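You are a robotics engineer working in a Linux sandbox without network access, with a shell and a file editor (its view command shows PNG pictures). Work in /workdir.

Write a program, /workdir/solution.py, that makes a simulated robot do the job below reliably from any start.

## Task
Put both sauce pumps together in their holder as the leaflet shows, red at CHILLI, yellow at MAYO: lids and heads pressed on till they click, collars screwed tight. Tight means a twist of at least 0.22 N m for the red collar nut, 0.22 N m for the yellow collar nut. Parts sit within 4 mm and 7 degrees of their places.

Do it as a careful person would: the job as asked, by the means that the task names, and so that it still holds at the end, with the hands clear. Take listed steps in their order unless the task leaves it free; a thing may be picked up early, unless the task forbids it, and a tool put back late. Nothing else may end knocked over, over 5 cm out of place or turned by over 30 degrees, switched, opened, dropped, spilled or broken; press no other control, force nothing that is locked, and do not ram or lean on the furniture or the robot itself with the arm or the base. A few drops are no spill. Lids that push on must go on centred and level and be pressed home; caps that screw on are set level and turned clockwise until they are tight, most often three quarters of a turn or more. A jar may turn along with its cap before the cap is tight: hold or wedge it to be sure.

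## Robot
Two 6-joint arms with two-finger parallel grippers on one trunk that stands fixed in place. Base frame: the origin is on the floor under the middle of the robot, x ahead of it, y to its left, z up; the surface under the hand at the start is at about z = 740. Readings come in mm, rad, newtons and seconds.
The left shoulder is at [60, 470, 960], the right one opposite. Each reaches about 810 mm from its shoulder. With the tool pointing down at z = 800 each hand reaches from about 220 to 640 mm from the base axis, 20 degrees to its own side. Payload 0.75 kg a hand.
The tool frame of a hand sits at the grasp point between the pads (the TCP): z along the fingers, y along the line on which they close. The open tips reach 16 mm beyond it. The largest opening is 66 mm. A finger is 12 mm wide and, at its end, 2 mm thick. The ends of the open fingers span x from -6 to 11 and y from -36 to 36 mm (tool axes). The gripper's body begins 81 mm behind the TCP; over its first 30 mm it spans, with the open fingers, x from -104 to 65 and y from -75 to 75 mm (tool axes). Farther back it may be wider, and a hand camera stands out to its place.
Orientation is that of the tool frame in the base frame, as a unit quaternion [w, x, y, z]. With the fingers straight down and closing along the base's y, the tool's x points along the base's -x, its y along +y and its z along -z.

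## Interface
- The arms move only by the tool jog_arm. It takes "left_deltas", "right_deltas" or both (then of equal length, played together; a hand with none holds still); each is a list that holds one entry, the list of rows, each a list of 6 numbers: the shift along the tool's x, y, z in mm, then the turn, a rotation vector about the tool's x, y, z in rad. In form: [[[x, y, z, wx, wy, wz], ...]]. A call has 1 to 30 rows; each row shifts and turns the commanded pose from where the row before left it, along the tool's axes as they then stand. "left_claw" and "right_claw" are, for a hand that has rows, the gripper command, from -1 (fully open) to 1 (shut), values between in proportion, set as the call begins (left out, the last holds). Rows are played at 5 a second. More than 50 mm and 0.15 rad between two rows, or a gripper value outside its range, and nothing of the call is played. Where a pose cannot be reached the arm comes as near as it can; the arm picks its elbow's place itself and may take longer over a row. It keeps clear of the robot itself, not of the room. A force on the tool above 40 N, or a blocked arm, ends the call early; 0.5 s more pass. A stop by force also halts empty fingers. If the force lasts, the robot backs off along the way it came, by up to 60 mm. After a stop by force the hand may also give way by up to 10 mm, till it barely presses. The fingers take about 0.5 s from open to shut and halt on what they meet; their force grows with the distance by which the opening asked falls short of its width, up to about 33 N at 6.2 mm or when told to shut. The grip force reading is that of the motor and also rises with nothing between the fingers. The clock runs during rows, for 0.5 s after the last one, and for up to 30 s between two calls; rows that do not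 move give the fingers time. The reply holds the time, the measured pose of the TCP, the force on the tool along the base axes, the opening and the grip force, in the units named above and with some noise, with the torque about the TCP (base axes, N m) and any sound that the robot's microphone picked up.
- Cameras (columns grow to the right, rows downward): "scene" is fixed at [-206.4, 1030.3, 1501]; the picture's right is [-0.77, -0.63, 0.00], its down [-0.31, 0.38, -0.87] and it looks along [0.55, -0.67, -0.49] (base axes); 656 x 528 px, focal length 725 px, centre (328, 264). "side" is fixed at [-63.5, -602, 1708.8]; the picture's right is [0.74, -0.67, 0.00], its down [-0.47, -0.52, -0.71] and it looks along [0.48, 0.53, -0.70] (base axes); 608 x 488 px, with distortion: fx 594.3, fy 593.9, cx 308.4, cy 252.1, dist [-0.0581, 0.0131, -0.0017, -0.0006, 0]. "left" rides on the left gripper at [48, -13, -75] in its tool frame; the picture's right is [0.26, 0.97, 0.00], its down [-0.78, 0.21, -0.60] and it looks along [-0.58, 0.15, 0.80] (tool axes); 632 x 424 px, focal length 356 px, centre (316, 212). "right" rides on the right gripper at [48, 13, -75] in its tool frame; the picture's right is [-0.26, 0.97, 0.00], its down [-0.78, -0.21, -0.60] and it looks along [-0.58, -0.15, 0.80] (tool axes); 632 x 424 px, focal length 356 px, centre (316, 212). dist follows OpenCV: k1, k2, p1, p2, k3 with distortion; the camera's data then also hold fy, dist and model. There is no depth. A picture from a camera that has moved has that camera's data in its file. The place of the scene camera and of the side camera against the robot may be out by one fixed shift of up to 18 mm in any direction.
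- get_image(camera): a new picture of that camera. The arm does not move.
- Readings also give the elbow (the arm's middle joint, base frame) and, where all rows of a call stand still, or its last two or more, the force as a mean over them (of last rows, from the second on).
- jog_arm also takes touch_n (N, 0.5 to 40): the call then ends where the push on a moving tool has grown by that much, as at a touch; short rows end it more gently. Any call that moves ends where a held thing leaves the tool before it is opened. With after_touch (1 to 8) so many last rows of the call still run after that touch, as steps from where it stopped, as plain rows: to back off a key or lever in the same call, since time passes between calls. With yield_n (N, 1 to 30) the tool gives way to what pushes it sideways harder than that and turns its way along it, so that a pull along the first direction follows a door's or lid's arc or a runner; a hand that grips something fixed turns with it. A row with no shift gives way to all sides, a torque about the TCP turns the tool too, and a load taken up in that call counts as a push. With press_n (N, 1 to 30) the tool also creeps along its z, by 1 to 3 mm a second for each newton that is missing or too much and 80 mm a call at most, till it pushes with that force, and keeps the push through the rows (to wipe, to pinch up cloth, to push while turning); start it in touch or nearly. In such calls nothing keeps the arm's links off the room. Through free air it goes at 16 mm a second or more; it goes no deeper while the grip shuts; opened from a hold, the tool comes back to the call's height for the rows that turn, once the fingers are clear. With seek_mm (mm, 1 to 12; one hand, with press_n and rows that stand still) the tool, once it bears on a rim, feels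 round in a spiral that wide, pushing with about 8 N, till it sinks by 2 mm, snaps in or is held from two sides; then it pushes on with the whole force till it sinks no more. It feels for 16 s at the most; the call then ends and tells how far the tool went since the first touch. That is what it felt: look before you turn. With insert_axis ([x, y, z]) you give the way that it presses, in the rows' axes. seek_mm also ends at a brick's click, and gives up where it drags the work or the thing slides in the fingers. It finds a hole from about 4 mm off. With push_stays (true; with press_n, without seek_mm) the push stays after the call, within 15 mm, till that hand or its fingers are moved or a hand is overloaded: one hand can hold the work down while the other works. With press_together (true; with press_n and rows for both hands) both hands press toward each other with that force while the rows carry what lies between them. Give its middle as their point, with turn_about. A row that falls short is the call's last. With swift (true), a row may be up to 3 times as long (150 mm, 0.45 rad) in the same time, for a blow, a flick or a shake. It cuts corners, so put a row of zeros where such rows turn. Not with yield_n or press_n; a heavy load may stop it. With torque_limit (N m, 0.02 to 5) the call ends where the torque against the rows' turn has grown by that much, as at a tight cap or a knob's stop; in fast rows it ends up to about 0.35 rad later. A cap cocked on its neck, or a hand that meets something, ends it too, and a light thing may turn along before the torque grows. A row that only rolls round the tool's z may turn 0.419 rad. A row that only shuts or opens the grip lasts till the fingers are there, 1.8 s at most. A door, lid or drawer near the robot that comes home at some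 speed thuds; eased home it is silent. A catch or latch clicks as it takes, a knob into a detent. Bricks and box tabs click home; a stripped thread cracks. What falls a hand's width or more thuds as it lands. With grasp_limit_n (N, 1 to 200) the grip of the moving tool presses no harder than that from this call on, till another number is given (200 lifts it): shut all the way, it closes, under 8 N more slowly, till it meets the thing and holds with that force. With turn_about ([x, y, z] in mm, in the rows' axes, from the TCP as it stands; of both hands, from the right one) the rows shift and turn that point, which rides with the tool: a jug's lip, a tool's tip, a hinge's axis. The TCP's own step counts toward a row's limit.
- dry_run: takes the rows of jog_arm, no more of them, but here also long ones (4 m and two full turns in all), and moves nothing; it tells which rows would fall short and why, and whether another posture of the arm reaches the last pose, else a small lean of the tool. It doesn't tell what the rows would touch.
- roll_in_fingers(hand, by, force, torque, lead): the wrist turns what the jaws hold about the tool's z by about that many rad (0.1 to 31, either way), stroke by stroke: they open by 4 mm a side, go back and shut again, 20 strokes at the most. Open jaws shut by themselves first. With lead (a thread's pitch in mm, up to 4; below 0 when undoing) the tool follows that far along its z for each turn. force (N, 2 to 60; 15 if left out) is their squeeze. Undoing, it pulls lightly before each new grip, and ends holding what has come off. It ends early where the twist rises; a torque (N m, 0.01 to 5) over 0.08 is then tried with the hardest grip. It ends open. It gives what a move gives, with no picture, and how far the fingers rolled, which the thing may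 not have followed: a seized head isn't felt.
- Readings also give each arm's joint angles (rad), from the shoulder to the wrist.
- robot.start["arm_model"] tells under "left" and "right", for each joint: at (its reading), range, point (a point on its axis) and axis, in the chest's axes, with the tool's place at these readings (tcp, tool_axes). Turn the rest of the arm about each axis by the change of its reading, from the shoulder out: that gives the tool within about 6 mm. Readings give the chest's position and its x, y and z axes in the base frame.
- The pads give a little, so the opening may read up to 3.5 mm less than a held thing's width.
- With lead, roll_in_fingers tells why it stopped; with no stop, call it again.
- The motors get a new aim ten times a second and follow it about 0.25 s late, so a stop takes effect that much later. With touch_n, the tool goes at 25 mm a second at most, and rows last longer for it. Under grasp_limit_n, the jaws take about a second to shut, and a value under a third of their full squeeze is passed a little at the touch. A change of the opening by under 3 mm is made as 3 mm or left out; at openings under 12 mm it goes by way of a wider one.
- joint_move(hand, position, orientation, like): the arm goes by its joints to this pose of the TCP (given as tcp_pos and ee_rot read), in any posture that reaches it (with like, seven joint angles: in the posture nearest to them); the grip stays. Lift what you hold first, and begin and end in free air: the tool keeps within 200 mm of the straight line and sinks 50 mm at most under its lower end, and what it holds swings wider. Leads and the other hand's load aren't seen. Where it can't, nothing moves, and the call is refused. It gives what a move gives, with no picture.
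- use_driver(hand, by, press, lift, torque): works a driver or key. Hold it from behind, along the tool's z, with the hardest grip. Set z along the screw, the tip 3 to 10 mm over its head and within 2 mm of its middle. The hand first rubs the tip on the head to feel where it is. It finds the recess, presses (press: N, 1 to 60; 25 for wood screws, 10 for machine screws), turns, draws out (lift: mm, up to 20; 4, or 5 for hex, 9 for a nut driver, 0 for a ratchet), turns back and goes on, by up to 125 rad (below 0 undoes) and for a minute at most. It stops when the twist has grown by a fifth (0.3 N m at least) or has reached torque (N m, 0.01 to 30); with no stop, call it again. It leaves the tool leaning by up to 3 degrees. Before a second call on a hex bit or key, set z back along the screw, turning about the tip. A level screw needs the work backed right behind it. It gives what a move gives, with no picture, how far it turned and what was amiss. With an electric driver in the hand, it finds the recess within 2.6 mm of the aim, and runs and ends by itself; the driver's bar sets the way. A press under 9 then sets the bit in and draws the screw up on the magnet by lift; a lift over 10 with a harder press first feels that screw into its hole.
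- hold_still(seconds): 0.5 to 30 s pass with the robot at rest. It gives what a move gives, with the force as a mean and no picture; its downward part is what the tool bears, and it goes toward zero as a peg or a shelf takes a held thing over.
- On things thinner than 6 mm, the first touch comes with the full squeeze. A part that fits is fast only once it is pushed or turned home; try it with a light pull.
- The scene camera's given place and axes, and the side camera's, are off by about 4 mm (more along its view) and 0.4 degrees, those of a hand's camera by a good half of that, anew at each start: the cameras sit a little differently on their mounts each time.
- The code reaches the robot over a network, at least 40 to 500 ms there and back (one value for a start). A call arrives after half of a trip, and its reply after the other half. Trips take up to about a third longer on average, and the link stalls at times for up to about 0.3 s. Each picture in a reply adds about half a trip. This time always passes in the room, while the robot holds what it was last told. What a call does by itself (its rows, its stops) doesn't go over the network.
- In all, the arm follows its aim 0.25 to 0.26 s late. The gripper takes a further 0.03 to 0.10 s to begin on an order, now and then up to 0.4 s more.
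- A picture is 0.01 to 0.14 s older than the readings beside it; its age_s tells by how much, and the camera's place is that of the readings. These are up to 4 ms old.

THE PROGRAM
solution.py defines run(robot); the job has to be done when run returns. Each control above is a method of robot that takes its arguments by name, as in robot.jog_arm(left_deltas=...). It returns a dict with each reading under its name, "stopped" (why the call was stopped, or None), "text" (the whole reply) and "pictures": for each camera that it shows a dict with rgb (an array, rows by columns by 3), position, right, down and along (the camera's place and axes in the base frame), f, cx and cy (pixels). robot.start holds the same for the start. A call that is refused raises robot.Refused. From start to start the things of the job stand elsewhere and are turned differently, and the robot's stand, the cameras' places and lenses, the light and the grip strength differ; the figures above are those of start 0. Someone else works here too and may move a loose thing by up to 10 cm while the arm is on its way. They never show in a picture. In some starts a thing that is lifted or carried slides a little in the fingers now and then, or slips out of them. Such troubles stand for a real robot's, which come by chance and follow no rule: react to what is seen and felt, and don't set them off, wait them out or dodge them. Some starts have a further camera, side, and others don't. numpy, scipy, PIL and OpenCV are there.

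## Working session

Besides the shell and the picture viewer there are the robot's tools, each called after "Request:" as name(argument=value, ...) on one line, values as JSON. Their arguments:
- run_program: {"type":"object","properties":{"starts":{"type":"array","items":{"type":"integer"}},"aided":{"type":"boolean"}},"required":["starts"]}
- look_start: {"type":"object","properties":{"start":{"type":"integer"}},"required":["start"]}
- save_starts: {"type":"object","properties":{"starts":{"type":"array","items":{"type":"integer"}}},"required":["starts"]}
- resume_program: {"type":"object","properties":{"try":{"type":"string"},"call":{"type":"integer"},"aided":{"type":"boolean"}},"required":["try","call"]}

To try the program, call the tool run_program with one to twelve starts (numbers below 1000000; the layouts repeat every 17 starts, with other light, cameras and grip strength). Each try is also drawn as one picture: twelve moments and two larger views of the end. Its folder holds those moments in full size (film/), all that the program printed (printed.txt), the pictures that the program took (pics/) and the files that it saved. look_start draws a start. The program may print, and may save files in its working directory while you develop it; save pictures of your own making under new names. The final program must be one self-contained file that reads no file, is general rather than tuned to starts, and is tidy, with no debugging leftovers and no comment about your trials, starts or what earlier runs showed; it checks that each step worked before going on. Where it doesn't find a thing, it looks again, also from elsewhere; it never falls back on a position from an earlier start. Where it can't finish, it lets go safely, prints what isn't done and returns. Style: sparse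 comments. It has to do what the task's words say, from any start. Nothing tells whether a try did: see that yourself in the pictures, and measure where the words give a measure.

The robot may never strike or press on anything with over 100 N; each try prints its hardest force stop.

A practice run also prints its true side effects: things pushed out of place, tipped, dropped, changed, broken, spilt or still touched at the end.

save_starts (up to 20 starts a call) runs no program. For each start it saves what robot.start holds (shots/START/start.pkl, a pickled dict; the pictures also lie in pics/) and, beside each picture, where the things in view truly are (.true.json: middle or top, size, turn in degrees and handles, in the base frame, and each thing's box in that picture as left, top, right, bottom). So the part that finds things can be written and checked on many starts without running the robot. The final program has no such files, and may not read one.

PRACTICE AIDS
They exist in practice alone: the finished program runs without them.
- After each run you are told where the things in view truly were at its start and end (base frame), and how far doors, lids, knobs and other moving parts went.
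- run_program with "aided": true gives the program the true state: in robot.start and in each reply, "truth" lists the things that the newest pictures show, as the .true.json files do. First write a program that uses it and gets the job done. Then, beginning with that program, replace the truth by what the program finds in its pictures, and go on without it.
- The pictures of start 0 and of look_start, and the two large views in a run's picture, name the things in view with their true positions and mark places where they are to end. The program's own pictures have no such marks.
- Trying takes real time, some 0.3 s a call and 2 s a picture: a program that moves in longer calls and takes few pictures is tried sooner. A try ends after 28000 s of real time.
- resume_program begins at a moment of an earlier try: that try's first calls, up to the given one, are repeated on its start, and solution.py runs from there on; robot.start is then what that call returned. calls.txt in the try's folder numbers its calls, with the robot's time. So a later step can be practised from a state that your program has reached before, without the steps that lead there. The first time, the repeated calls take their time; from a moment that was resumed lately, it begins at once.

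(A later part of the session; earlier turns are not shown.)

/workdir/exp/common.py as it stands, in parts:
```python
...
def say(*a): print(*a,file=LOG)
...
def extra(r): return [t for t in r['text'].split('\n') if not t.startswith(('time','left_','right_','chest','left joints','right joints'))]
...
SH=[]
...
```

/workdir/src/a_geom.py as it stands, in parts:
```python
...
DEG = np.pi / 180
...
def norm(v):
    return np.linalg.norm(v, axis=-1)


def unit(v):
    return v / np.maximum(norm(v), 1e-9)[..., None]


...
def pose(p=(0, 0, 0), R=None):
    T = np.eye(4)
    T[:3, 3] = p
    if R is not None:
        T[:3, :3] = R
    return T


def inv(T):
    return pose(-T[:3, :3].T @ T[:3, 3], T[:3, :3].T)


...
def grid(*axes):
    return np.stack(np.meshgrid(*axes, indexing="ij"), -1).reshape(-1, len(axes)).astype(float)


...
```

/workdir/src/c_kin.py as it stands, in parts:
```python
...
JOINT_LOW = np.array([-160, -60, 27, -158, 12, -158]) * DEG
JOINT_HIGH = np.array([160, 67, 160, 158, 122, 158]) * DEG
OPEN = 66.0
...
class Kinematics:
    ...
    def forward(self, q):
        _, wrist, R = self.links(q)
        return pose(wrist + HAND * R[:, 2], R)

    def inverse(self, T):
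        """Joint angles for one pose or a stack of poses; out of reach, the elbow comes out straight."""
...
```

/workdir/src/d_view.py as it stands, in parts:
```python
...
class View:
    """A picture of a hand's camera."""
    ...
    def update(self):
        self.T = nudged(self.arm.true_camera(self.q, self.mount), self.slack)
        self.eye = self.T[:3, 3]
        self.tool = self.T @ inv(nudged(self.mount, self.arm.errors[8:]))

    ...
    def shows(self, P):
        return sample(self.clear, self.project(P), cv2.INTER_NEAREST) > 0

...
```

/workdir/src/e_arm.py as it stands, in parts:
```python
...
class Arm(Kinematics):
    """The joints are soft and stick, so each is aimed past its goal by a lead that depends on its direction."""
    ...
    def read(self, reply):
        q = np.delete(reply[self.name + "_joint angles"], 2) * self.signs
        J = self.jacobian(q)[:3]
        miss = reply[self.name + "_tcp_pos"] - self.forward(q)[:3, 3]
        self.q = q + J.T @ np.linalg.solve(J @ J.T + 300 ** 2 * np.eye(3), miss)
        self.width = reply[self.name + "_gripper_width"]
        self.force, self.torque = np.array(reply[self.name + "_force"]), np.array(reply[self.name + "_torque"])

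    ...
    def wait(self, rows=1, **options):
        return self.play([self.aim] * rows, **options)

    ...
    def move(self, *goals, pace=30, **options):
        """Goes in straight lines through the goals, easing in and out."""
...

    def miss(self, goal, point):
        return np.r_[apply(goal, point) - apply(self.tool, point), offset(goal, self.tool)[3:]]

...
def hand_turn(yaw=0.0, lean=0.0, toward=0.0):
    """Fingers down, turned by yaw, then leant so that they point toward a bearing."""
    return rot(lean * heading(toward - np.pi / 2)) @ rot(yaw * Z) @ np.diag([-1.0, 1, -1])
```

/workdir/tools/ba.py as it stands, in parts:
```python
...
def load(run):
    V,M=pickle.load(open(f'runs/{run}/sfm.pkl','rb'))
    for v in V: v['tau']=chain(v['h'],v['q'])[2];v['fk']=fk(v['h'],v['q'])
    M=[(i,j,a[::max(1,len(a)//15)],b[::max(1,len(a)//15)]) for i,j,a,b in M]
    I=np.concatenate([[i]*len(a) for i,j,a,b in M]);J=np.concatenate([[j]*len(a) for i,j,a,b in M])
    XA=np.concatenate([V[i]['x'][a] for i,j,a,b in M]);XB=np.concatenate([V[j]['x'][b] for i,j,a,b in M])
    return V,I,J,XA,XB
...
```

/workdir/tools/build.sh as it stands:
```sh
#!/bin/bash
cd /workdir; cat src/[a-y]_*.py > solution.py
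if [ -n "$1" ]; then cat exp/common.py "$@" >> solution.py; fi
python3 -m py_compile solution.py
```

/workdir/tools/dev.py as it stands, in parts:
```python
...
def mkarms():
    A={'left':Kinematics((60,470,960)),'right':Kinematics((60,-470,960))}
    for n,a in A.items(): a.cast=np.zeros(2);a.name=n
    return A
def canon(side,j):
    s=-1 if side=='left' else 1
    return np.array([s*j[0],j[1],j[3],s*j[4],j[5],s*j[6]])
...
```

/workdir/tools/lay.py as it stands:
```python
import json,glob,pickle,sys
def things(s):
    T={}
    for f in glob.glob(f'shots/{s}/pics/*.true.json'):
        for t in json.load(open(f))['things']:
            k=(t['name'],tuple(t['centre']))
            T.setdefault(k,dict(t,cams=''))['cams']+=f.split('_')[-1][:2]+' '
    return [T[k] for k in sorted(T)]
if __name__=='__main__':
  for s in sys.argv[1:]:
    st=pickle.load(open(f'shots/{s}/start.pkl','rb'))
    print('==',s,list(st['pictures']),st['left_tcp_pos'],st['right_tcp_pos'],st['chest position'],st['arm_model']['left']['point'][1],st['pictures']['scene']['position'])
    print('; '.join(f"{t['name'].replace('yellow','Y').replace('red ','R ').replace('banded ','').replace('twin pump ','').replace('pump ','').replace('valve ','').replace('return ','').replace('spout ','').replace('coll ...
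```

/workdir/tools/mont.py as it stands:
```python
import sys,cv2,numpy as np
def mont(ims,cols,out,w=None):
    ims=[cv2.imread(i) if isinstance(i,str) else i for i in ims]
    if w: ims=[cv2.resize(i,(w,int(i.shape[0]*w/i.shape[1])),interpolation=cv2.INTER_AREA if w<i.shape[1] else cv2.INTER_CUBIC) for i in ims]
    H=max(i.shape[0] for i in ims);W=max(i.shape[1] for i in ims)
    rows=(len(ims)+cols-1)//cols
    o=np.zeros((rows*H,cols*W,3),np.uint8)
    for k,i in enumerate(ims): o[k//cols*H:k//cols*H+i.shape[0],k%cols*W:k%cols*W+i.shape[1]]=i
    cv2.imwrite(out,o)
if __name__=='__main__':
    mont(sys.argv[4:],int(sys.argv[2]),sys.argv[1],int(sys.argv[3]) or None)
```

View /workdir/view/a.png

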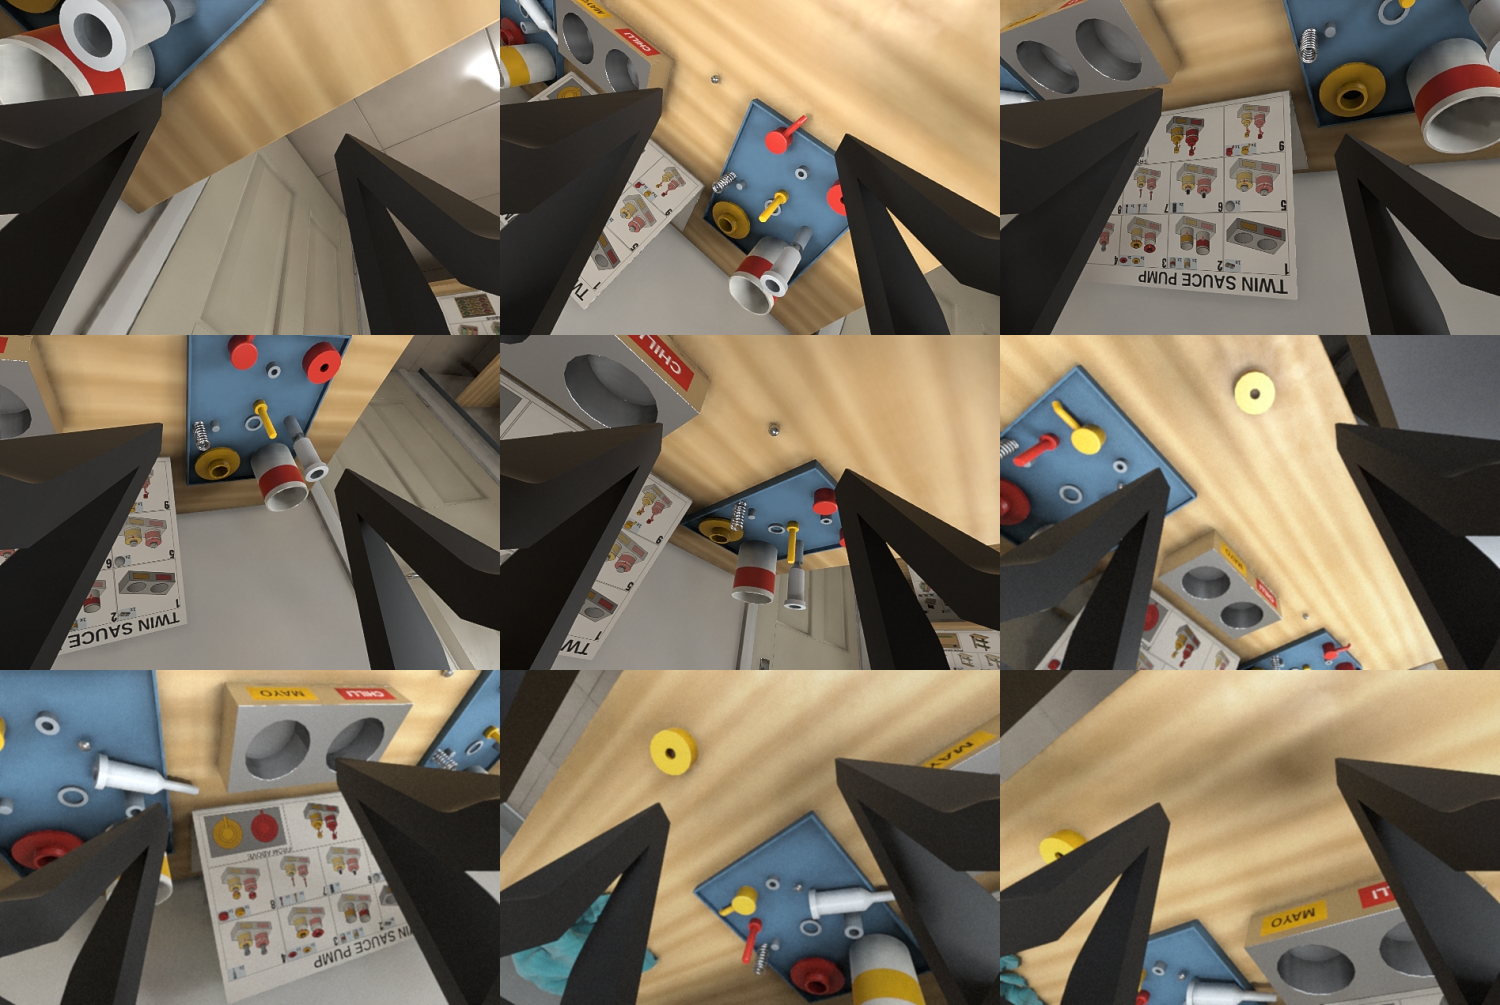

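```bash
cd /workdir && python3 - <<'P'
import sys; sys.path.insert(0,'tools')
from dev import *
import json
S=pickle.load(open('shots/2/start.pkl','rb'))
m=S['arm_model']['left'];print({k:np.round(np.array(v),2).tolist() for k,v in m.items() if k in('range','axis')})
A=mkarms();a=A['left'];q=canon('left',S['left_joint angles'])
for w in (0,10,30,66): print(w,View(S['pictures']['left'],a,q,w).clear.mean())
for s in list(range(17)):
    for t in lay_things(s):
        if 'leaf' in t['name'] or 'tray' in t['name']: print(s,t)
print(lay_things(4)[0])
print(S['pictures']['scene'].keys())
P
cat runs/024_start2/printed.txt | tail -30; ls runs/024_start2
```

```text
{'range': [[-3.05, 3.05], [-1.82, 1.22], [0.0, 0.0], [0.03, 3.11], [-3.05, 3.05], [-1.83, 2.2], [-3.05, 3.05]], 'axis': [[0.0, 0.0, -1.0], [0.79, 0.62, 0.0], [0.0, 0.0, 0.0], [0.79, 0.62, 0.0], [-0.62, 0.79, -0.02], [0.79, 0.62, -0.0], [0.02, -0.02, 1.0]]}
0 0.4034026450919513
10 0.41397107117267734
30 0.48204636374492477
66 0.6230146883209936
{'name': 'pump barrel', 'centre': [553.0, 463.0, 763.0], 'size': [39.0, 39.0, 129.0], 'yaw': 47.0, 'tilt': 86, 'foot_top_z': [732.0, 794.0], 'box': [347, 141, 379, 161], 'cams': 'si sc ri le '}
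dict_keys(['position', 'right', 'down', 'along', 'f', 'cx', 'cy', 'age_s', 'rgb'])
calls.txt
film
film.png
log.txt
printed.txt
solution.py
```

```bash
cd /workdir && cat > tools/survey_opt.py <<'P'
import sys; sys.path.insert(0,'tools')
from dev import *
S=pickle.load(open('shots/2/start.pkl','rb'))
A=mkarms();a=A['left'];q=canon('left',S['left_joint angles'])
v=View(S['pictures']['left'],a,q,66)
rng=np.random.default_rng(int(sys.argv[1]))
xs,ys=np.arange(270,791,40),np.arange(-600,601,40)
P=grid(xs,ys,[765]);W=np.where((P[:,0]>620)&(np.abs(P[:,1])<150),0.1,1.0)*np.where(np.abs(P[:,1])>540,.5,1)*np.where((P[:,0]>460)&(np.abs(P[:,1])>160),2,1)
C=[]
while len(C)<6000:
    p=np.array([rng.integers(14,30)*20,rng.integers(0,29)*20,rng.integers(50,57)*20]);yaw=rng.integers(-8,7)*15;lean=rng.integers(0,5)*10;tow=rng.integers(-6,6)*30
    T=pose(p,hand_turn(yaw*DEG,lean*DEG,tow*DEG));q=a.inverse(T)
    if not((q>JOINT_LOW+12*DEG).all() and (q<JOINT_HIGH-10*DEG).all()) or abs(q[5])>100*DEG or q[4]<35*DEG: continue
    v.q=q;v.update();F=[]
    for m in (1,-1):
        Q=P*[1,m,1];d=norm(Q-v.eye);u=unit(Q-v.eye)*[1,m,1];w=v.shows(Q)*v.shows(Q+25*Z)*(340/np.maximum(d,300))**3
        F.append(w[:,None,None]*(np.eye(3)-u[:,:,None]*u[:,None,:]))
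    C.append(((*p.tolist(),int(yaw),int(lean),int(tow)),q,(F[0]+F[1]).astype(np.float32)))
I=np.array([c[2] for c in C]);Qs=np.array([c[1] for c in C])
def det3(M): return M[...,0,0]*(M[...,1,1]*M[...,2,2]-M[...,1,2]**2)-M[...,0,1]*(M[...,0,1]*M[...,2,2]-M[...,1,2]*M[...,0,2])+M[...,0,2]*(M[...,0,1]*M[...,1,2]-M[...,1,1]*M[...,0,2])
N=10;sel=list(rng.integers(0,len(C),N))
for it in range(4*N):
    k=it%N;rest=sel[:k]+sel[k+1:]
    d=np.cbrt(det3(I+I[rest].sum(0)+0.1*np.eye(3,dtype=np.float32)))
    cov=-(W/(d+0.3)).sum(1)/W.sum()
    X1=np.c_[Qs,np.ones(len(Qs))];H=X1[rest].T@X1[rest]+0.02*np.eye(7)
    div=np.log(1+np.einsum('ni,ij,nj->n',X1,np.linalg.inv(H),X1))
    sel[k]=(cov+0.008*div).argmax()
print(cov[sel[k]])
for i in sorted(sel,key=lambda i:-C[i][0][1]): print(C[i][0],(C[i][1]/DEG).round())
print((np.cbrt(det3(I[sel].sum(0))).reshape(len(xs),len(ys))[:,15:]*10).round().astype(int))
P
time python3 tools/survey_opt.py 0
```

```text
-0.5246545242496901
(560, 560, 1000, -90, 10, 120) [ 7. 35. 50.  9. 99. 98.]
(500, 540, 1000, -75, 30, 30) [  3.   1. 105.  18.  48.  69.]
(300, 500, 1000, -75, 0, 150) [  7. -21. 123.   0.  78.  82.]
(580, 500, 1000, -60, 40, -90) [ 17.  42.  47. -39. 102.  72.]
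(280, 400, 1000, -15, 10, -120) [-10. -21. 124.  -9.  81.   7.]
(520, 300, 1000, 15, 10, 150) [-21.  36.  48.   2. 106. -36.]
(540, 260, 1000, 75, 20, -60) [-19.  23.  72. -14.  70. -91.]
(440, 100, 1000, 45, 0, 30) [-44.  38.  43.   0.  98. -89.]
(280, 100, 1000, -15, 0, -120) [-59.  14.  82.   0.  83. -44.]
(420, 20, 1000, -120, 20, -30) [-54.  33.  55.   8.  73.  65.]
[[13 13 13 16 13 21 21 20 15 15 15 12 11  5  4  0]
 [25 19 12 16 17 22 21 20 20 15 11 11 16 10  4  0]
 [14  8  8 13 17 16 15 24 20 15 11 10 10 16  3  3]
 [26 14 15 20 19 18 20 20 20 13 10  9 10 15 18  3]
 [25 15 16 19 18 19 23 22 16 12 18 15 17 21 14  1]
 [11 16 19 20 16 25 22 22 15 22 24 19 19 19 17  7]
 [ 9 15 18 17 18 27 21 26 26 26 21 20 23 25 24  6]
 [ 6 14 15 16 20 32 31 28 28 21 20 19 18 20 19  7]
 [15 10 10 11 23 26 23 27 27 22 22 22 24 17 14  9]
 [13  9  9 12 18 22 21 23 24 25 20 19 21 20 12 11]
 [ 5  5  9 11 12 19 19 20 21 22 23 23 13 10 13 10]
 [ 4  5  6  9 10 15 17 16 14 19 19 16 16  9 12 11]
 [ 4  4  6  8  8 13 14 14 14 12 11 13 13 11 10  9]
 [ 4  4  5  7  7 11 11  8  7  9  9  8  5  9  8  5]]
real	0m12.687s
user	0m11.042s
sys	0m1.639s
```

```bash
cd /workdir && cat exp/p1.py | head -30; python3 - <<'P'
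import re
s=open('src/e_arm.py').read()
s=s.replace('''    def miss(self, goal, point):''','''    def sweep(self, start, goal):
        """The poses on the way when all joints turn evenly."""
        a, b = self.inverse(start), self.inverse(goal)
        return np.array([self.forward(q) for q in np.linspace(a, b, int(np.abs(b - a) @ [25, 25, 15, 10, 10, 6]) + 2)])

    def miss(self, goal, point):''')
open('src/e_arm.py','w').write(s)
P
cat > exp/survey.py <<'P'
SURVEY = [(300, 500, -75, 0, 0), (500, 540, -75, 30, 30), (560, 560, -90, 10, 120), (580, 500, -60, 40, -90),
          (420, 20, -120, 20, -30), (280, 100, -15, 0, 0), (440, 100, 45, 0, 0), (540, 260, 75, 20, -60),
          (520, 300, 15, 10, 150), (280, 400, -15, 10, -120)]
def run(robot):
    L,R=Arm(robot,'left'),Arm(robot,'right');L.other,R.other=R,L
    home=lambda a:pose((330,a.side*480,1040),hand_turn())
    for a in (L,R): a.move(*a.sweep(a.tool,home(a)),pace=40,width=OPEN)
    for a in (L,R):
        for x,y,yaw,lean,tow in SURVEY:
            T=pose((x,a.side*y,1000),hand_turn(a.side*yaw*DEG,lean*DEG,a.side*tow*DEG))
            r=a.move(*a.sweep(a.tool,T),pace=40);q=a.q;a.wait();say(a.miss(T,0*Z)/[1,1,1,DEG,DEG,DEG],(a.q-q)/DEG,r['time'],r['stopped'],extra(r))
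            SH.append(dict(h=a.name,im=robot.get_image(camera=a.name)['pictures'][a.name],q=a.q,w=a.width,q2=a.other.q))
        a.move(*a.sweep(a.tool,home(a)),pace=40)
    pickle.dump(SH,open('shots.pkl','wb'))
P
tools/build.sh exp/survey.py; df -h /workdir | tail -1
```

```text
def run(robot):
    L,R,T=setup2(robot)
    for a in (L,R): a.move(pose((330,a.side*350,1000),hand_turn()))
    H=[t for t in T if t.kind=='holder'][0];W=apply(H.T,(-WELL_X,0,0));say('well',W)
    b=-4;G=gp(np.array([711,421,858-16])+40.3*heading((b+90)*DEG),22,b)
    L.move(shifted(G,80*Z),width=30);L.move(shifted(G,30*Z));L.settle(shifted(G,30*Z),across=1,depth=3);shot(L,'jar')
    L.move(G,pace=10);L.settle(G,across=1,depth=3);rep(L,'at','red banded')
    L.wait(3,width=0);rep(L,'shut','red banded');J=inv(L.tool)@pose((711,421,748))
    L.move(shifted(G,30*Z),pace=10);rep(L,'lift','red banded');L.move(shifted(G,110*Z));rep(L,'lift','red banded');shot(L,'jar held')
    P=pose(W+65*Z,rot(-40*DEG*Z))@inv(J);L.move(shifted(P,50*Z),pace=20);L.move(P);L.settle(P);r=rep(L,'over','red banded');shot(L,'jar over')
    R.move(watch(R,W+90*Z,260,60,15));shot(R,'jar over');r=rep(L,'over','red banded')
    for k in range(14):
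        r=L.play([shifted(L.aim,-5*Z)]);rep(L,'down','red banded',r)
        if L.force[2]>12: break
    shot(R,'jar in')
    L.wait(3,width=25);rep(L,'open','red banded');L.move(shifted(L.tool,60*Z));rep(L,'up','red banded');L.move(watch(L,W+130*Z,220,-50,15))
    b=6;G=gp((732,-400,748+21),30,b)
    R.move(pose((330,-350,1000),hand_turn()),shifted(G,120*Z),width=56);R.move(shifted(G,25*Z));R.settle(shifted(G,25*Z),across=1);shot(R,'lid')
    R.move(G,pace=8);R.settle(G,across=1);rep(R,'at','red jar lid');R.wait(3,width=0);rep(R,'shut','red jar lid');J=inv(R.tool)@pose((732,-400,748))
    R.move(shifted(G,130*Z));rep(R,'lift','red jar lid');shot(R,'lid held')
    P=pose(W+130*Z,rot(52*DEG*Z))@inv(J);R.move(gp((550,-350,920),30,15),gp((460,-50,920),30,45),shifted(P,40*Z));shot(L,'lid high');R.move(P);R.settle(P);rep(R,'over','red jar lid');shot(R,'lid over');shot(L,'lid over')
    for k in range(16):
        r=R.play([shifted(R.aim,-4*Z)]);rep(R,'down','red jar lid',r)
        if R.force[2]>28 or r['stopped']: break
    shot(L,'lid on');R.wait(3,width=56);rep(R,'open','red jar lid');R.resync();R.move(shifted(R.tool,40*Z-20*Y));rep(R,'up','red jar lid');shot(L,'lid on')
/dev/vda        252G  2.2G   79G   3% /
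```

Request:
run_program(starts=[102,103,104,105,106,107,108,109,110])

```text
start 102: the program ran to its end; ended at 85 s after 64 calls; force stops 0; side effects: none; picture: runs/025_start102/film.png
truly, at the start (base frame, mm): twin pump holder middle [480.0, 108.0, 767.0], turned 151.0 degrees; red banded jar middle [717.0, 480.0, 803.0], turned 92.0 degrees; pump barrel middle [616.0, 485.0, 812.0], turned -90.0 degrees; valve ball middle [440.0, 281.0, 747.0], turned 23.0 degrees; return spring middle [609.0, 365.0, 772.0], turned 12.0 degrees; red plunger middle [624.0, -144.0, 778.0], turned 7.0 degrees; yellow banded jar middle [711.0, -219.0, 803.0], turned -90.0 degrees; pump barrel middle [625.0, -251.0, 769.0], turned -33.0 degrees; valve ball middle [488.0, -230.0, 755.0], turned 167.0 degrees; return spring middle [584.0, -372.0, 772.0], turned 57.0 degrees; yellow plunger middle [616.0, 415.0, 786.0], turned -90.0 degrees; red jar lid middle [711.0, -331.0, 762.0], turned -90.0 degrees; red collar nut middle [516.0, 483.0, 759.0], turned -90.0 degrees; red spout head middle [340.0, 312.0, 753.0], turned -114.0 degrees; yellow jar lid middle [711.0, 359.0, 762.0], turned -90.0 degrees; yellow collar nut middle [336.0, -182.0, 751.0], turned -171.0 degrees
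truly, at the end (base frame, mm): twin pump holder middle [480.0, 108.0, 767.0], turned 151.0 degrees; red banded jar middle [717.0, 480.0, 803.0], turned 92.0 degrees; pump barrel middle [616.0, 485.0, 812.0], turned -90.0 degrees; valve ball middle [440.0, 281.0, 747.0], turned 23.0 degrees; return spring middle [609.0, 365.0, 772.0], turned 12.0 degrees; red plunger middle [624.0, -144.0, 778.0], turned 7.0 degrees; yellow banded jar middle [711.0, -219.0, 803.0], turned -90.0 degrees; pump barrel middle [625.0, -251.0, 769.0], turned -33.0 degrees; valve ball middle [488.0, -230.0, 755.0], turned 167.0 degrees; return spring middle [584.0, -372.0, 772.0], turned 57.0 degrees; yellow plunger middle [616.0, 415.0, 786.0], turned -90.0 degrees; red jar lid middle [711.0, -331.0, 762.0], turned -90.0 degrees; red collar nut middle [516.0, 483.0, 759.0], turned -90.0 degrees; red spout head middle [340.0, 312.0, 753.0], turned -114.0 degrees; yellow jar lid middle [711.0, 359.0, 762.0], turned -90.0 degrees; yellow collar nut middle [336.0, -182.0, 751.0], turned -171.0 degrees

start 103: the program ran to its end; ended at 85 s after 64 calls; force stops 0; side effects: none; picture: runs/025_start103/film.png
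truly, at the start (base frame, mm): twin pump holder middle [502.0, -10.0, 767.0], turned 89.0 degrees; red banded jar middle [661.0, 421.0, 803.0], turned -90.0 degrees; pump barrel middle [567.0, 460.0, 765.0], turned 117.0 degrees; valve ball middle [385.0, 311.0, 747.0], turned -54.0 degrees; return spring middle [566.0, 295.0, 772.0], turned -90.0 degrees; red plunger middle [540.0, -334.0, 786.0], turned 64.0 degrees; yellow banded jar middle [661.0, -269.0, 803.0], turned -90.0 degrees; pump barrel middle [566.0, -255.0, 812.0], turned -90.0 degrees; valve ball middle [404.0, -298.0, 747.0], turned 128.0 degrees; return spring middle [538.0, -385.0, 772.0], turned -145.0 degrees; yellow plunger middle [511.0, 372.0, 786.0], turned -62.0 degrees; red jar lid middle [678.0, -384.0, 763.0], turned -109.0 degrees; red collar nut middle [466.0, 433.0, 759.0], turned -90.0 degrees; red spout head middle [378.0, 234.0, 753.0], turned -84.0 degrees; yellow jar lid middle [652.0, 314.0, 762.0], turned 100.0 degrees; yellow collar nut middle [492.0, -252.0, 759.0], turned 65.0 degrees
truly, at the end (base frame, mm): twin pump holder middle [502.0, -10.0, 767.0], turned 89.0 degrees; red banded jar middle [661.0, 421.0, 803.0], turned -90.0 degrees; pump barrel middle [567.0, 460.0, 765.0], turned 117.0 degrees; valve ball middle [385.0, 311.0, 747.0], turned -54.0 degrees; return spring middle [566.0, 295.0, 772.0], turned -90.0 degrees; red plunger middle [540.0, -334.0, 786.0], turned 64.0 degrees; yellow banded jar middle [661.0, -269.0, 803.0], turned -90.0 degrees; pump barrel middle [566.0, -255.0, 812.0], turned -90.0 degrees; valve ball middle [404.0, -298.0, 747.0], turned 128.0 degrees; return spring middle [538.0, -385.0, 772.0], turned -145.0 degrees; yellow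 plunger middle [511.0, 372.0, 786.0], turned -62.0 degrees; red jar lid middle [678.0, -384.0, 763.0], turned -109.0 degrees; red collar nut middle [466.0, 433.0, 759.0], turned -90.0 degrees; red spout head middle [378.0, 234.0, 753.0], turned -84.0 degrees; yellow jar lid middle [652.0, 314.0, 762.0], turned 100.0 degrees; yellow collar nut middle [492.0, -252.0, 759.0], turned 65.0 degrees

start 104: the program ran to its end; ended at 89 s after 64 calls; force stops 0; side effects: none; picture: runs/025_start104/film.png
truly, at the start (base frame, mm): twin pump holder middle [481.0, 97.0, 767.0], turned -30.0 degrees; red banded jar middle [711.0, 421.0, 803.0], turned -90.0 degrees; pump barrel middle [642.0, 514.0, 761.0], turned 45.0 degrees; valve ball middle [418.0, 303.0, 747.0], turned -149.0 degrees; return spring middle [566.0, 286.0, 772.0], turned -13.0 degrees; red plunger middle [585.0, -427.0, 786.0], turned 107.0 degrees; yellow banded jar middle [738.0, -288.0, 803.0], turned -93.0 degrees; pump barrel middle [644.0, -269.0, 812.0], turned -93.0 degrees; valve ball middle [479.0, -312.0, 747.0], turned -23.0 degrees; return spring middle [637.0, -435.0, 772.0], turned -48.0 degrees; yellow plunger middle [586.0, 352.0, 786.0], turned -145.0 degrees; red jar lid middle [732.0, -400.0, 762.0], turned -93.0 degrees; red collar nut middle [539.0, 436.0, 759.0], turned -166.0 degrees; red spout head middle [509.0, 297.0, 761.0], turned 176.0 degrees; yellow jar lid middle [711.0, 309.0, 762.0], turned -90.0 degrees; yellow collar nut middle [409.0, -263.0, 751.0], turned -36.0 degrees
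truly, at the end (base frame, mm): twin pump holder middle [481.0, 97.0, 767.0], turned -30.0 degrees; red banded jar middle [711.0, 421.0, 803.0], turned -90.0 degrees; pump barrel middle [642.0, 514.0, 761.0], turned 45.0 degrees; valve ball middle [418.0, 303.0, 747.0], turned -149.0 degrees; return spring middle [566.0, 286.0, 772.0], turned -13.0 degrees; red plunger middle [585.0, -427.0, 786.0], turned 107.0 degrees; yellow banded jar middle [738.0, -288.0, 803.0], turned -93.0 degrees; pump barrel middle [644.0, -269.0, 812.0], turned -93.0 degrees; valve ball middle [479.0, -312.0, 747.0], turned -23.0 degrees; return spring middle [637.0, -435.0, 772.0], turned -48.0 degrees; yellow plunger middle [586.0, 352.0, 786.0], turned -145.0 degrees; red jar lid middle [732.0, -400.0, 762.0], turned -93.0 degrees; red collar nut middle [539.0, 436.0, 759.0], turned -166.0 degrees; red spout head middle [509.0, 297.0, 761.0], turned 176.0 degrees; yellow jar lid middle [711.0, 309.0, 762.0], turned -90.0 degrees; yellow collar nut middle [409.0, -263.0, 751.0], turned -36.0 degrees

start 105: the program ran to its end; ended at 83 s after 64 calls; force stops 0; side effects: none; picture: runs/025_start105/film.png
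truly, at the start (base frame, mm): twin pump holder middle [489.0, -72.0, 767.0], turned 18.0 degrees; red banded jar middle [711.0, 421.0, 803.0], turned -90.0 degrees; pump barrel middle [593.0, 461.0, 772.0], turned -168.0 degrees; valve ball middle [533.0, 213.0, 747.0], turned -150.0 degrees; return spring middle [637.0, 281.0, 772.0], turned -173.0 degrees; red plunger middle [616.0, -325.0, 786.0], turned -90.0 degrees; yellow banded jar middle [711.0, -269.0, 803.0], turned -90.0 degrees; pump barrel middle [616.0, -255.0, 812.0], turned -90.0 degrees; valve ball middle [464.0, -316.0, 764.0], turned 62.0 degrees; return spring middle [605.0, -473.0, 750.0], turned 177.0 degrees; yellow plunger middle [579.0, 327.0, 786.0], turned 168.0 degrees; red jar lid middle [711.0, -381.0, 762.0], turned -90.0 degrees; red collar nut middle [516.0, 433.0, 759.0], turned -90.0 degrees; red spout head middle [433.0, 228.0, 753.0], turned 57.0 degrees; yellow jar lid middle [711.0, 309.0, 762.0], turned -90.0 degrees; yellow collar nut middle [550.0, -284.0, 759.0], turned -12.0 degrees
truly, at the end (base frame, mm): twin pump holder middle [489.0, -72.0, 767.0], turned 18.0 degrees; red banded jar middle [711.0, 421.0, 803.0], turned -90.0 degrees; pump barrel middle [593.0, 461.0, 772.0], turned -168.0 degrees; valve ball middle [533.0, 213.0, 747.0], turned -150.0 degrees; return spring middle [637.0, 281.0, 772.0], turned -173.0 degrees; red plunger middle [616.0, -325.0, 786.0], turned -90.0 degrees; yellow banded jar middle [711.0, -269.0, 803.0], turned -90.0 degrees; pump barrel middle [616.0, -255.0, 812.0], turned -90.0 degrees; valve ball middle [464.0, -316.0, 764.0], turned 62.0 degrees; return spring middle [605.0, -473.0, 750.0], turned 177.0 degrees; yellow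 plunger middle [579.0, 327.0, 786.0], turned 168.0 degrees; red jar lid middle [711.0, -381.0, 762.0], turned -90.0 degrees; red collar nut middle [516.0, 433.0, 759.0], turned -90.0 degrees; red spout head middle [433.0, 228.0, 753.0], turned 57.0 degrees; yellow jar lid middle [711.0, 309.0, 762.0], turned -90.0 degrees; yellow collar nut middle [550.0, -284.0, 759.0], turned -12.0 degrees

start 106: the program ran to its end; ended at 103 s after 64 calls; force stops 0; side effects: none; picture: runs/025_start106/film.png
truly, at the start (base frame, mm): twin pump holder middle [500.0, 100.0, 767.0], turned -80.0 degrees; red banded jar middle [661.0, 471.0, 803.0], turned -90.0 degrees; pump barrel middle [553.0, 463.0, 763.0], turned 47.0 degrees; valve ball middle [431.0, 391.0, 755.0], turned -55.0 degrees; return spring middle [594.0, 494.0, 772.0], turned 9.0 degrees; red plunger middle [594.0, -452.0, 749.0], turned -26.0 degrees; yellow banded jar middle [661.0, -219.0, 803.0], turned -90.0 degrees; pump barrel middle [560.0, -179.0, 765.0], turned -65.0 degrees; valve ball middle [373.0, -294.0, 747.0], turned -60.0 degrees; return spring middle [588.0, -319.0, 772.0], turned 17.0 degrees; yellow plunger middle [521.0, 376.0, 786.0], turned -54.0 degrees; red jar lid middle [661.0, -331.0, 762.0], turned -90.0 degrees; red collar nut middle [466.0, 483.0, 759.0], turned -90.0 degrees; red spout head middle [450.0, 290.0, 757.0], turned -158.0 degrees; yellow jar lid middle [661.0, 359.0, 762.0], turned -90.0 degrees; yellow collar nut middle [356.0, -196.0, 751.0], turned -99.0 degrees
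truly, at the end (base frame, mm): twin pump holder middle [500.0, 100.0, 767.0], turned -80.0 degrees; red banded jar middle [661.0, 471.0, 803.0], turned -90.0 degrees; pump barrel middle [553.0, 463.0, 763.0], turned 47.0 degrees; valve ball middle [431.0, 391.0, 755.0], turned -55.0 degrees; return spring middle [594.0, 494.0, 772.0], turned 9.0 degrees; red plunger middle [594.0, -452.0, 749.0], turned -26.0 degrees; yellow banded jar middle [661.0, -219.0, 803.0], turned -90.0 degrees; pump barrel middle [560.0, -179.0, 765.0], turned -65.0 degrees; valve ball middle [373.0, -294.0, 747.0], turned -60.0 degrees; return spring middle [588.0, -319.0, 772.0], turned 17.0 degrees; yellow plunger middle [521.0, 376.0, 786.0], turned -54.0 degrees; red jar lid middle [661.0, -331.0, 762.0], turned -90.0 degrees; red collar nut middle [466.0, 483.0, 759.0], turned -90.0 degrees; red spout head middle [450.0, 290.0, 757.0], turned -158.0 degrees; yellow jar lid middle [661.0, 359.0, 762.0], turned -90.0 degrees; yellow collar nut middle [356.0, -196.0, 751.0], turned -99.0 degrees

start 107: the program ran to its end; ended at 97 s after 64 calls; force stops 0; side effects: none; picture: runs/025_start107/film.png
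truly, at the start (base frame, mm): twin pump holder middle [495.0, -77.0, 767.0], turned -83.0 degrees; red banded jar middle [661.0, 321.0, 803.0], turned -90.0 degrees; pump barrel middle [559.0, 362.0, 763.0], turned 86.0 degrees; valve ball middle [434.0, 110.0, 747.0], turned -81.0 degrees; return spring middle [545.0, 216.0, 772.0], turned -138.0 degrees; red plunger middle [566.0, -425.0, 786.0], turned -90.0 degrees; yellow banded jar middle [661.0, -369.0, 803.0], turned -90.0 degrees; pump barrel middle [535.0, -335.0, 767.0], turned 148.0 degrees; valve ball middle [396.0, -404.0, 747.0], turned -71.0 degrees; return spring middle [566.0, -495.0, 772.0], turned -90.0 degrees; yellow plunger middle [515.0, 280.0, 786.0], turned 89.0 degrees; red jar lid middle [661.0, -481.0, 762.0], turned -90.0 degrees; red collar nut middle [466.0, 333.0, 759.0], turned -90.0 degrees; red spout head middle [349.0, 328.0, 753.0], turned -96.0 degrees; yellow jar lid middle [661.0, 209.0, 762.0], turned -90.0 degrees; yellow collar nut middle [498.0, -495.0, 759.0], turned 100.0 degrees
truly, at the end (base frame, mm): twin pump holder middle [495.0, -77.0, 767.0], turned -83.0 degrees; red banded jar middle [661.0, 321.0, 803.0], turned -90.0 degrees; pump barrel middle [559.0, 362.0, 763.0], turned 86.0 degrees; valve ball middle [434.0, 110.0, 747.0], turned -81.0 degrees; return spring middle [545.0, 216.0, 772.0], turned -138.0 degrees; red plunger middle [566.0, -425.0, 786.0], turned -90.0 degrees; yellow banded jar middle [661.0, -369.0, 803.0], turned -90.0 degrees; pump barrel middle [535.0, -335.0, 767.0], turned 148.0 degrees; valve ball middle [396.0, -404.0, 747.0], turned -71.0 degrees; return spring middle [566.0, -495.0, 772.0], turned -90.0 degrees; yellow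 plunger middle [515.0, 280.0, 786.0], turned 89.0 degrees; red jar lid middle [661.0, -481.0, 762.0], turned -90.0 degrees; red collar nut middle [466.0, 333.0, 759.0], turned -90.0 degrees; red spout head middle [349.0, 328.0, 753.0], turned -96.0 degrees; yellow jar lid middle [661.0, 209.0, 762.0], turned -90.0 degrees; yellow collar nut middle [498.0, -495.0, 759.0], turned 100.0 degrees

start 108: the program ran to its end; ended at 103 s after 64 calls; force stops 0; side effects: none; picture: runs/025_start108/film.png
truly, at the start (base frame, mm): twin pump holder middle [468.0, -62.0, 767.0], turned 179.0 degrees; red banded jar middle [661.0, 421.0, 803.0], turned -90.0 degrees; pump barrel middle [561.0, 464.0, 765.0], turned 74.0 degrees; valve ball middle [508.0, 352.0, 755.0], turned 95.0 degrees; return spring middle [544.0, 308.0, 772.0], turned 13.0 degrees; red plunger middle [566.0, -325.0, 786.0], turned -90.0 degrees; yellow banded jar middle [661.0, -269.0, 803.0], turned -90.0 degrees; pump barrel middle [566.0, -255.0, 812.0], turned -90.0 degrees; valve ball middle [394.0, -354.0, 747.0], turned 38.0 degrees; return spring middle [575.0, -366.0, 772.0], turned -54.0 degrees; yellow plunger middle [585.0, 278.0, 786.0], turned 46.0 degrees; red jar lid middle [661.0, -381.0, 762.0], turned -90.0 degrees; red collar nut middle [466.0, 433.0, 759.0], turned -90.0 degrees; red spout head middle [351.0, 245.0, 753.0], turned 62.0 degrees; yellow jar lid middle [661.0, 309.0, 762.0], turned -90.0 degrees; yellow collar nut middle [482.0, -266.0, 759.0], turned -160.0 degrees
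truly, at the end (base frame, mm): twin pump holder middle [468.0, -62.0, 767.0], turned 179.0 degrees; red banded jar middle [661.0, 421.0, 803.0], turned -90.0 degrees; pump barrel middle [561.0, 464.0, 765.0], turned 74.0 degrees; valve ball middle [508.0, 352.0, 755.0], turned 95.0 degrees; return spring middle [544.0, 308.0, 772.0], turned 13.0 degrees; red plunger middle [566.0, -325.0, 786.0], turned -90.0 degrees; yellow banded jar middle [661.0, -269.0, 803.0], turned -90.0 degrees; pump barrel middle [566.0, -255.0, 812.0], turned -90.0 degrees; valve ball middle [394.0, -354.0, 747.0], turned 38.0 degrees; return spring middle [575.0, -366.0, 772.0], turned -54.0 degrees; yellow plunger middle [585.0, 278.0, 786.0], turned 46.0 degrees; red jar lid middle [661.0, -381.0, 762.0], turned -90.0 degrees; red collar nut middle [466.0, 433.0, 759.0], turned -90.0 degrees; red spout head middle [351.0, 245.0, 753.0], turned 62.0 degrees; yellow jar lid middle [661.0, 309.0, 762.0], turned -90.0 degrees; yellow collar nut middle [482.0, -266.0, 759.0], turned -160.0 degrees

start 109: the program ran to its end; ended at 88 s after 64 calls; force stops 0; side effects: none; picture: runs/025_start109/film.png
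truly, at the start (base frame, mm): twin pump holder middle [481.0, -85.0, 767.0], turned 107.0 degrees; red banded jar middle [661.0, 406.0, 803.0], turned -88.0 degrees; pump barrel middle [565.0, 417.0, 812.0], turned -88.0 degrees; valve ball middle [505.0, 169.0, 747.0], turned 136.0 degrees; return spring middle [588.0, 280.0, 772.0], turned 112.0 degrees; red plunger middle [563.0, -377.0, 786.0], turned -90.0 degrees; yellow banded jar middle [659.0, -322.0, 803.0], turned -90.0 degrees; pump barrel middle [511.0, -498.0, 773.0], turned 163.0 degrees; valve ball middle [446.0, -354.0, 755.0], turned 138.0 degrees; return spring middle [563.0, -447.0, 772.0], turned -90.0 degrees; yellow plunger middle [532.0, 313.0, 786.0], turned 121.0 degrees; red jar lid middle [641.0, -444.0, 762.0], turned -179.0 degrees; red collar nut middle [466.0, 412.0, 759.0], turned -88.0 degrees; red spout head middle [424.0, 149.0, 753.0], turned -40.0 degrees; yellow jar lid middle [665.0, 294.0, 762.0], turned -88.0 degrees; yellow collar nut middle [481.0, -292.0, 759.0], turned 131.0 degrees
truly, at the end (base frame, mm): twin pump holder middle [481.0, -85.0, 767.0], turned 107.0 degrees; red banded jar middle [661.0, 406.0, 803.0], turned -88.0 degrees; pump barrel middle [565.0, 417.0, 812.0], turned -88.0 degrees; valve ball middle [505.0, 169.0, 747.0], turned 136.0 degrees; return spring middle [588.0, 280.0, 772.0], turned 112.0 degrees; red plunger middle [563.0, -377.0, 786.0], turned -90.0 degrees; yellow banded jar middle [659.0, -322.0, 803.0], turned -90.0 degrees; pump barrel middle [511.0, -498.0, 773.0], turned 163.0 degrees; valve ball middle [446.0, -354.0, 755.0], turned 138.0 degrees; return spring middle [563.0, -447.0, 772.0], turned -90.0 degrees; yellow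 plunger middle [532.0, 313.0, 786.0], turned 121.0 degrees; red jar lid middle [641.0, -444.0, 762.0], turned -179.0 degrees; red collar nut middle [466.0, 412.0, 759.0], turned -88.0 degrees; red spout head middle [424.0, 149.0, 753.0], turned -40.0 degrees; yellow jar lid middle [665.0, 294.0, 762.0], turned -88.0 degrees; yellow collar nut middle [481.0, -292.0, 759.0], turned 131.0 degrees

start 110: the program ran to its end; ended at 92 s after 64 calls; force stops 0; side effects: none; picture: runs/025_start110/film.png
truly, at the start (base frame, mm): twin pump holder middle [465.0, 78.0, 767.0], turned 116.0 degrees; red banded jar middle [711.0, 421.0, 803.0], turned -90.0 degrees; pump barrel middle [596.0, 457.0, 768.0], turned 154.0 degrees; valve ball middle [445.0, 244.0, 747.0], turned 92.0 degrees; return spring middle [616.0, 295.0, 772.0], turned -90.0 degrees; red plunger middle [616.0, -325.0, 786.0], turned -90.0 degrees; yellow banded jar middle [711.0, -269.0, 803.0], turned -90.0 degrees; pump barrel middle [560.0, -197.0, 762.0], turned 102.0 degrees; valve ball middle [552.0, -238.0, 755.0], turned 140.0 degrees; return spring middle [616.0, -395.0, 772.0], turned -90.0 degrees; yellow plunger middle [635.0, 337.0, 786.0], turned -103.0 degrees; red jar lid middle [711.0, -381.0, 762.0], turned -90.0 degrees; red collar nut middle [491.0, 442.0, 759.0], turned 87.0 degrees; red spout head middle [556.0, 345.0, 761.0], turned 154.0 degrees; yellow jar lid middle [711.0, 309.0, 762.0], turned -90.0 degrees; yellow collar nut middle [360.0, -251.0, 751.0], turned 23.0 degrees
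truly, at the end (base frame, mm): twin pump holder middle [465.0, 78.0, 767.0], turned 116.0 degrees; red banded jar middle [711.0, 421.0, 803.0], turned -90.0 degrees; pump barrel middle [596.0, 457.0, 768.0], turned 154.0 degrees; valve ball middle [445.0, 244.0, 747.0], turned 92.0 degrees; return spring middle [616.0, 295.0, 772.0], turned -90.0 degrees; red plunger middle [616.0, -325.0, 786.0], turned -90.0 degrees; yellow banded jar middle [711.0, -269.0, 803.0], turned -90.0 degrees; pump barrel middle [560.0, -197.0, 762.0], turned 102.0 degrees; return spring middle [616.0, -395.0, 772.0], turned -90.0 degrees; yellow plunger middle [635.0, 337.0, 786.0], turned -103.0 degrees; red jar lid middle [711.0, -381.0, 762.0], turned -90.0 degrees; red collar nut middle [491.0, 442.0, 759.0], turned 87.0 degrees; red spout head middle [556.0, 345.0, 761.0], turned 154.0 degrees; yellow jar lid middle [711.0, 309.0, 762.0], turned -90.0 degrees; yellow collar nut middle [360.0, -251.0, 751.0], turned 23.0 degrees; yellow spout head middle [497.0, -399.0, 761.0], turned 21.0 degrees
```

```bash
cd /workdir; ls runs | tail -12; cat runs/*_start106/log.txt
```

```text
025_start102
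025_start103
025_start104
025_start105
025_start106
025_start107
025_start108
025_start109
025_start110
cal0.pkl
cal2.pkl
cal9.pkl
[-0.52  1.08 -5.06  0.57  1.72 -0.04] [ 0.   -0.04  0.09  0.   -0.1   0.  ] 10.6 None []
[-1.58  2.08 -4.11  0.64  0.75  0.13] [-0.    0.06 -0.06  0.11 -0.1   0.  ] 14.3 None []
[-1.31  0.68 -3.07  1.1   0.9  -0.28] [ 0.09  0.25 -0.4  -0.12  0.39  0.  ] 18.3 None []
[-1.66 -0.56 -4.83  0.64  1.01 -0.02] [ 0.01  0.01  0.02 -0.39 -0.09 -0.06] 23.1 None []
[ 0.32  3.63 -6.83  0.66  0.38  0.17] [-0.02 -0.02  0.02  0.11 -0.    0.  ] 28.4 None []
[ 0.65  1.84 -7.29  0.98  0.58 -0.05] [-0.01 -0.09  0.22 -0.17  0.02 -0.11] 33.9 None []
[-2.65  1.08 -9.59  1.02  0.84  0.11] [ 0.    0.09 -0.15  0.    0.09  0.  ] 39.0 None []
[-2.61 -0.26 -4.17  0.99  0.43 -0.35] [ 0.03 -0.1   0.14 -0.33 -0.1  -0.  ] 43.0 None []
[-1.84  1.03 -8.08  1.03  0.93 -0.35] [ 0.01  0.02 -0.06  0.    0.1   0.  ] 47.3 None []
[-2.6   0.41 -5.85  0.59  1.69 -0.32] [-0.01 -0.03  0.11 -0.   -0.1   0.  ] 51.2 None []
[-0.52 -1.08 -5.93 -1.12  1.88  0.07] [ 0.02 -0.09  0.06 -0.1  -0.02  0.  ] 58.8 None []
[ 1.82  0.17 -3.87 -1.25  0.82  0.11] [ 0.03  0.04 -0.09 -0.1   0.    0.  ] 62.6 None []
[-0.37 -1.31 -3.26 -1.3   0.79  0.04] [-0.01  0.16 -0.28  0.    0.23  0.  ] 66.5 None []
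[-1.17  0.25 -4.23 -0.87  1.03 -0.16] [-0.01 -0.   -0.01  0.11 -0.01  0.  ] 71.2 None []
[-3.31 -0.22 -7.51 -0.93  0.57 -0.  ] [ 0.03 -0.33  0.39 -0.28 -0.39  0.11] 76.5 None []
[-2.41 -1.06 -9.18 -1.35  0.68  0.01] [ 0.01 -0.04  0.08  0.   -0.01  0.11] 82.0 None []
[ -0.81  -0.99 -11.69  -1.56   0.79  -0.31] [ 0.    0.06 -0.09  0.   -0.    0.  ] 87.1 None []
[-1.32 -0.76 -7.05 -1.29  0.33 -0.06] [ 0.   -0.09  0.22  0.11 -0.09  0.  ] 91.2 None []
[-2.15  0.01 -8.59 -1.19  0.78  0.24] [ 0.1   0.14 -0.22 -0.12  0.22  0.  ] 95.7 None []
[-0.2  -0.88 -7.19 -1.32  1.7   0.19] [ 0.   -0.01  0.1   0.01 -0.    0.  ] 99.6 None []
```

```bash
cd /workdir && cat >> exp/common.py <<'P'
CALLS=[]
_play=Arm.play
def _logged(self,aims,*a,**k):
    r=_play(self,aims,*a,**k)
    CALLS.append(dict(h=self.name,aims=self.inverse(np.array(aims)),q=self.q,F=self.force,M=self.torque,t=r['time'],w=self.width,stop=r['stopped']));return r
Arm.play=_logged
P
sed -i "s/    pickle.dump(SH,open('shots.pkl','wb'))/    pickle.dump(SH,open('shots.pkl','wb'));pickle.dump(CALLS,open('calls.pkl','wb'))/" exp/survey.py; tail -2 exp/survey.py; tools/build.sh exp/survey.py
```

```text
        a.move(*a.sweep(a.tool,home(a)),pace=40)
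    pickle.dump(SH,open('shots.pkl','wb'));pickle.dump(CALLS,open('calls.pkl','wb'))
```

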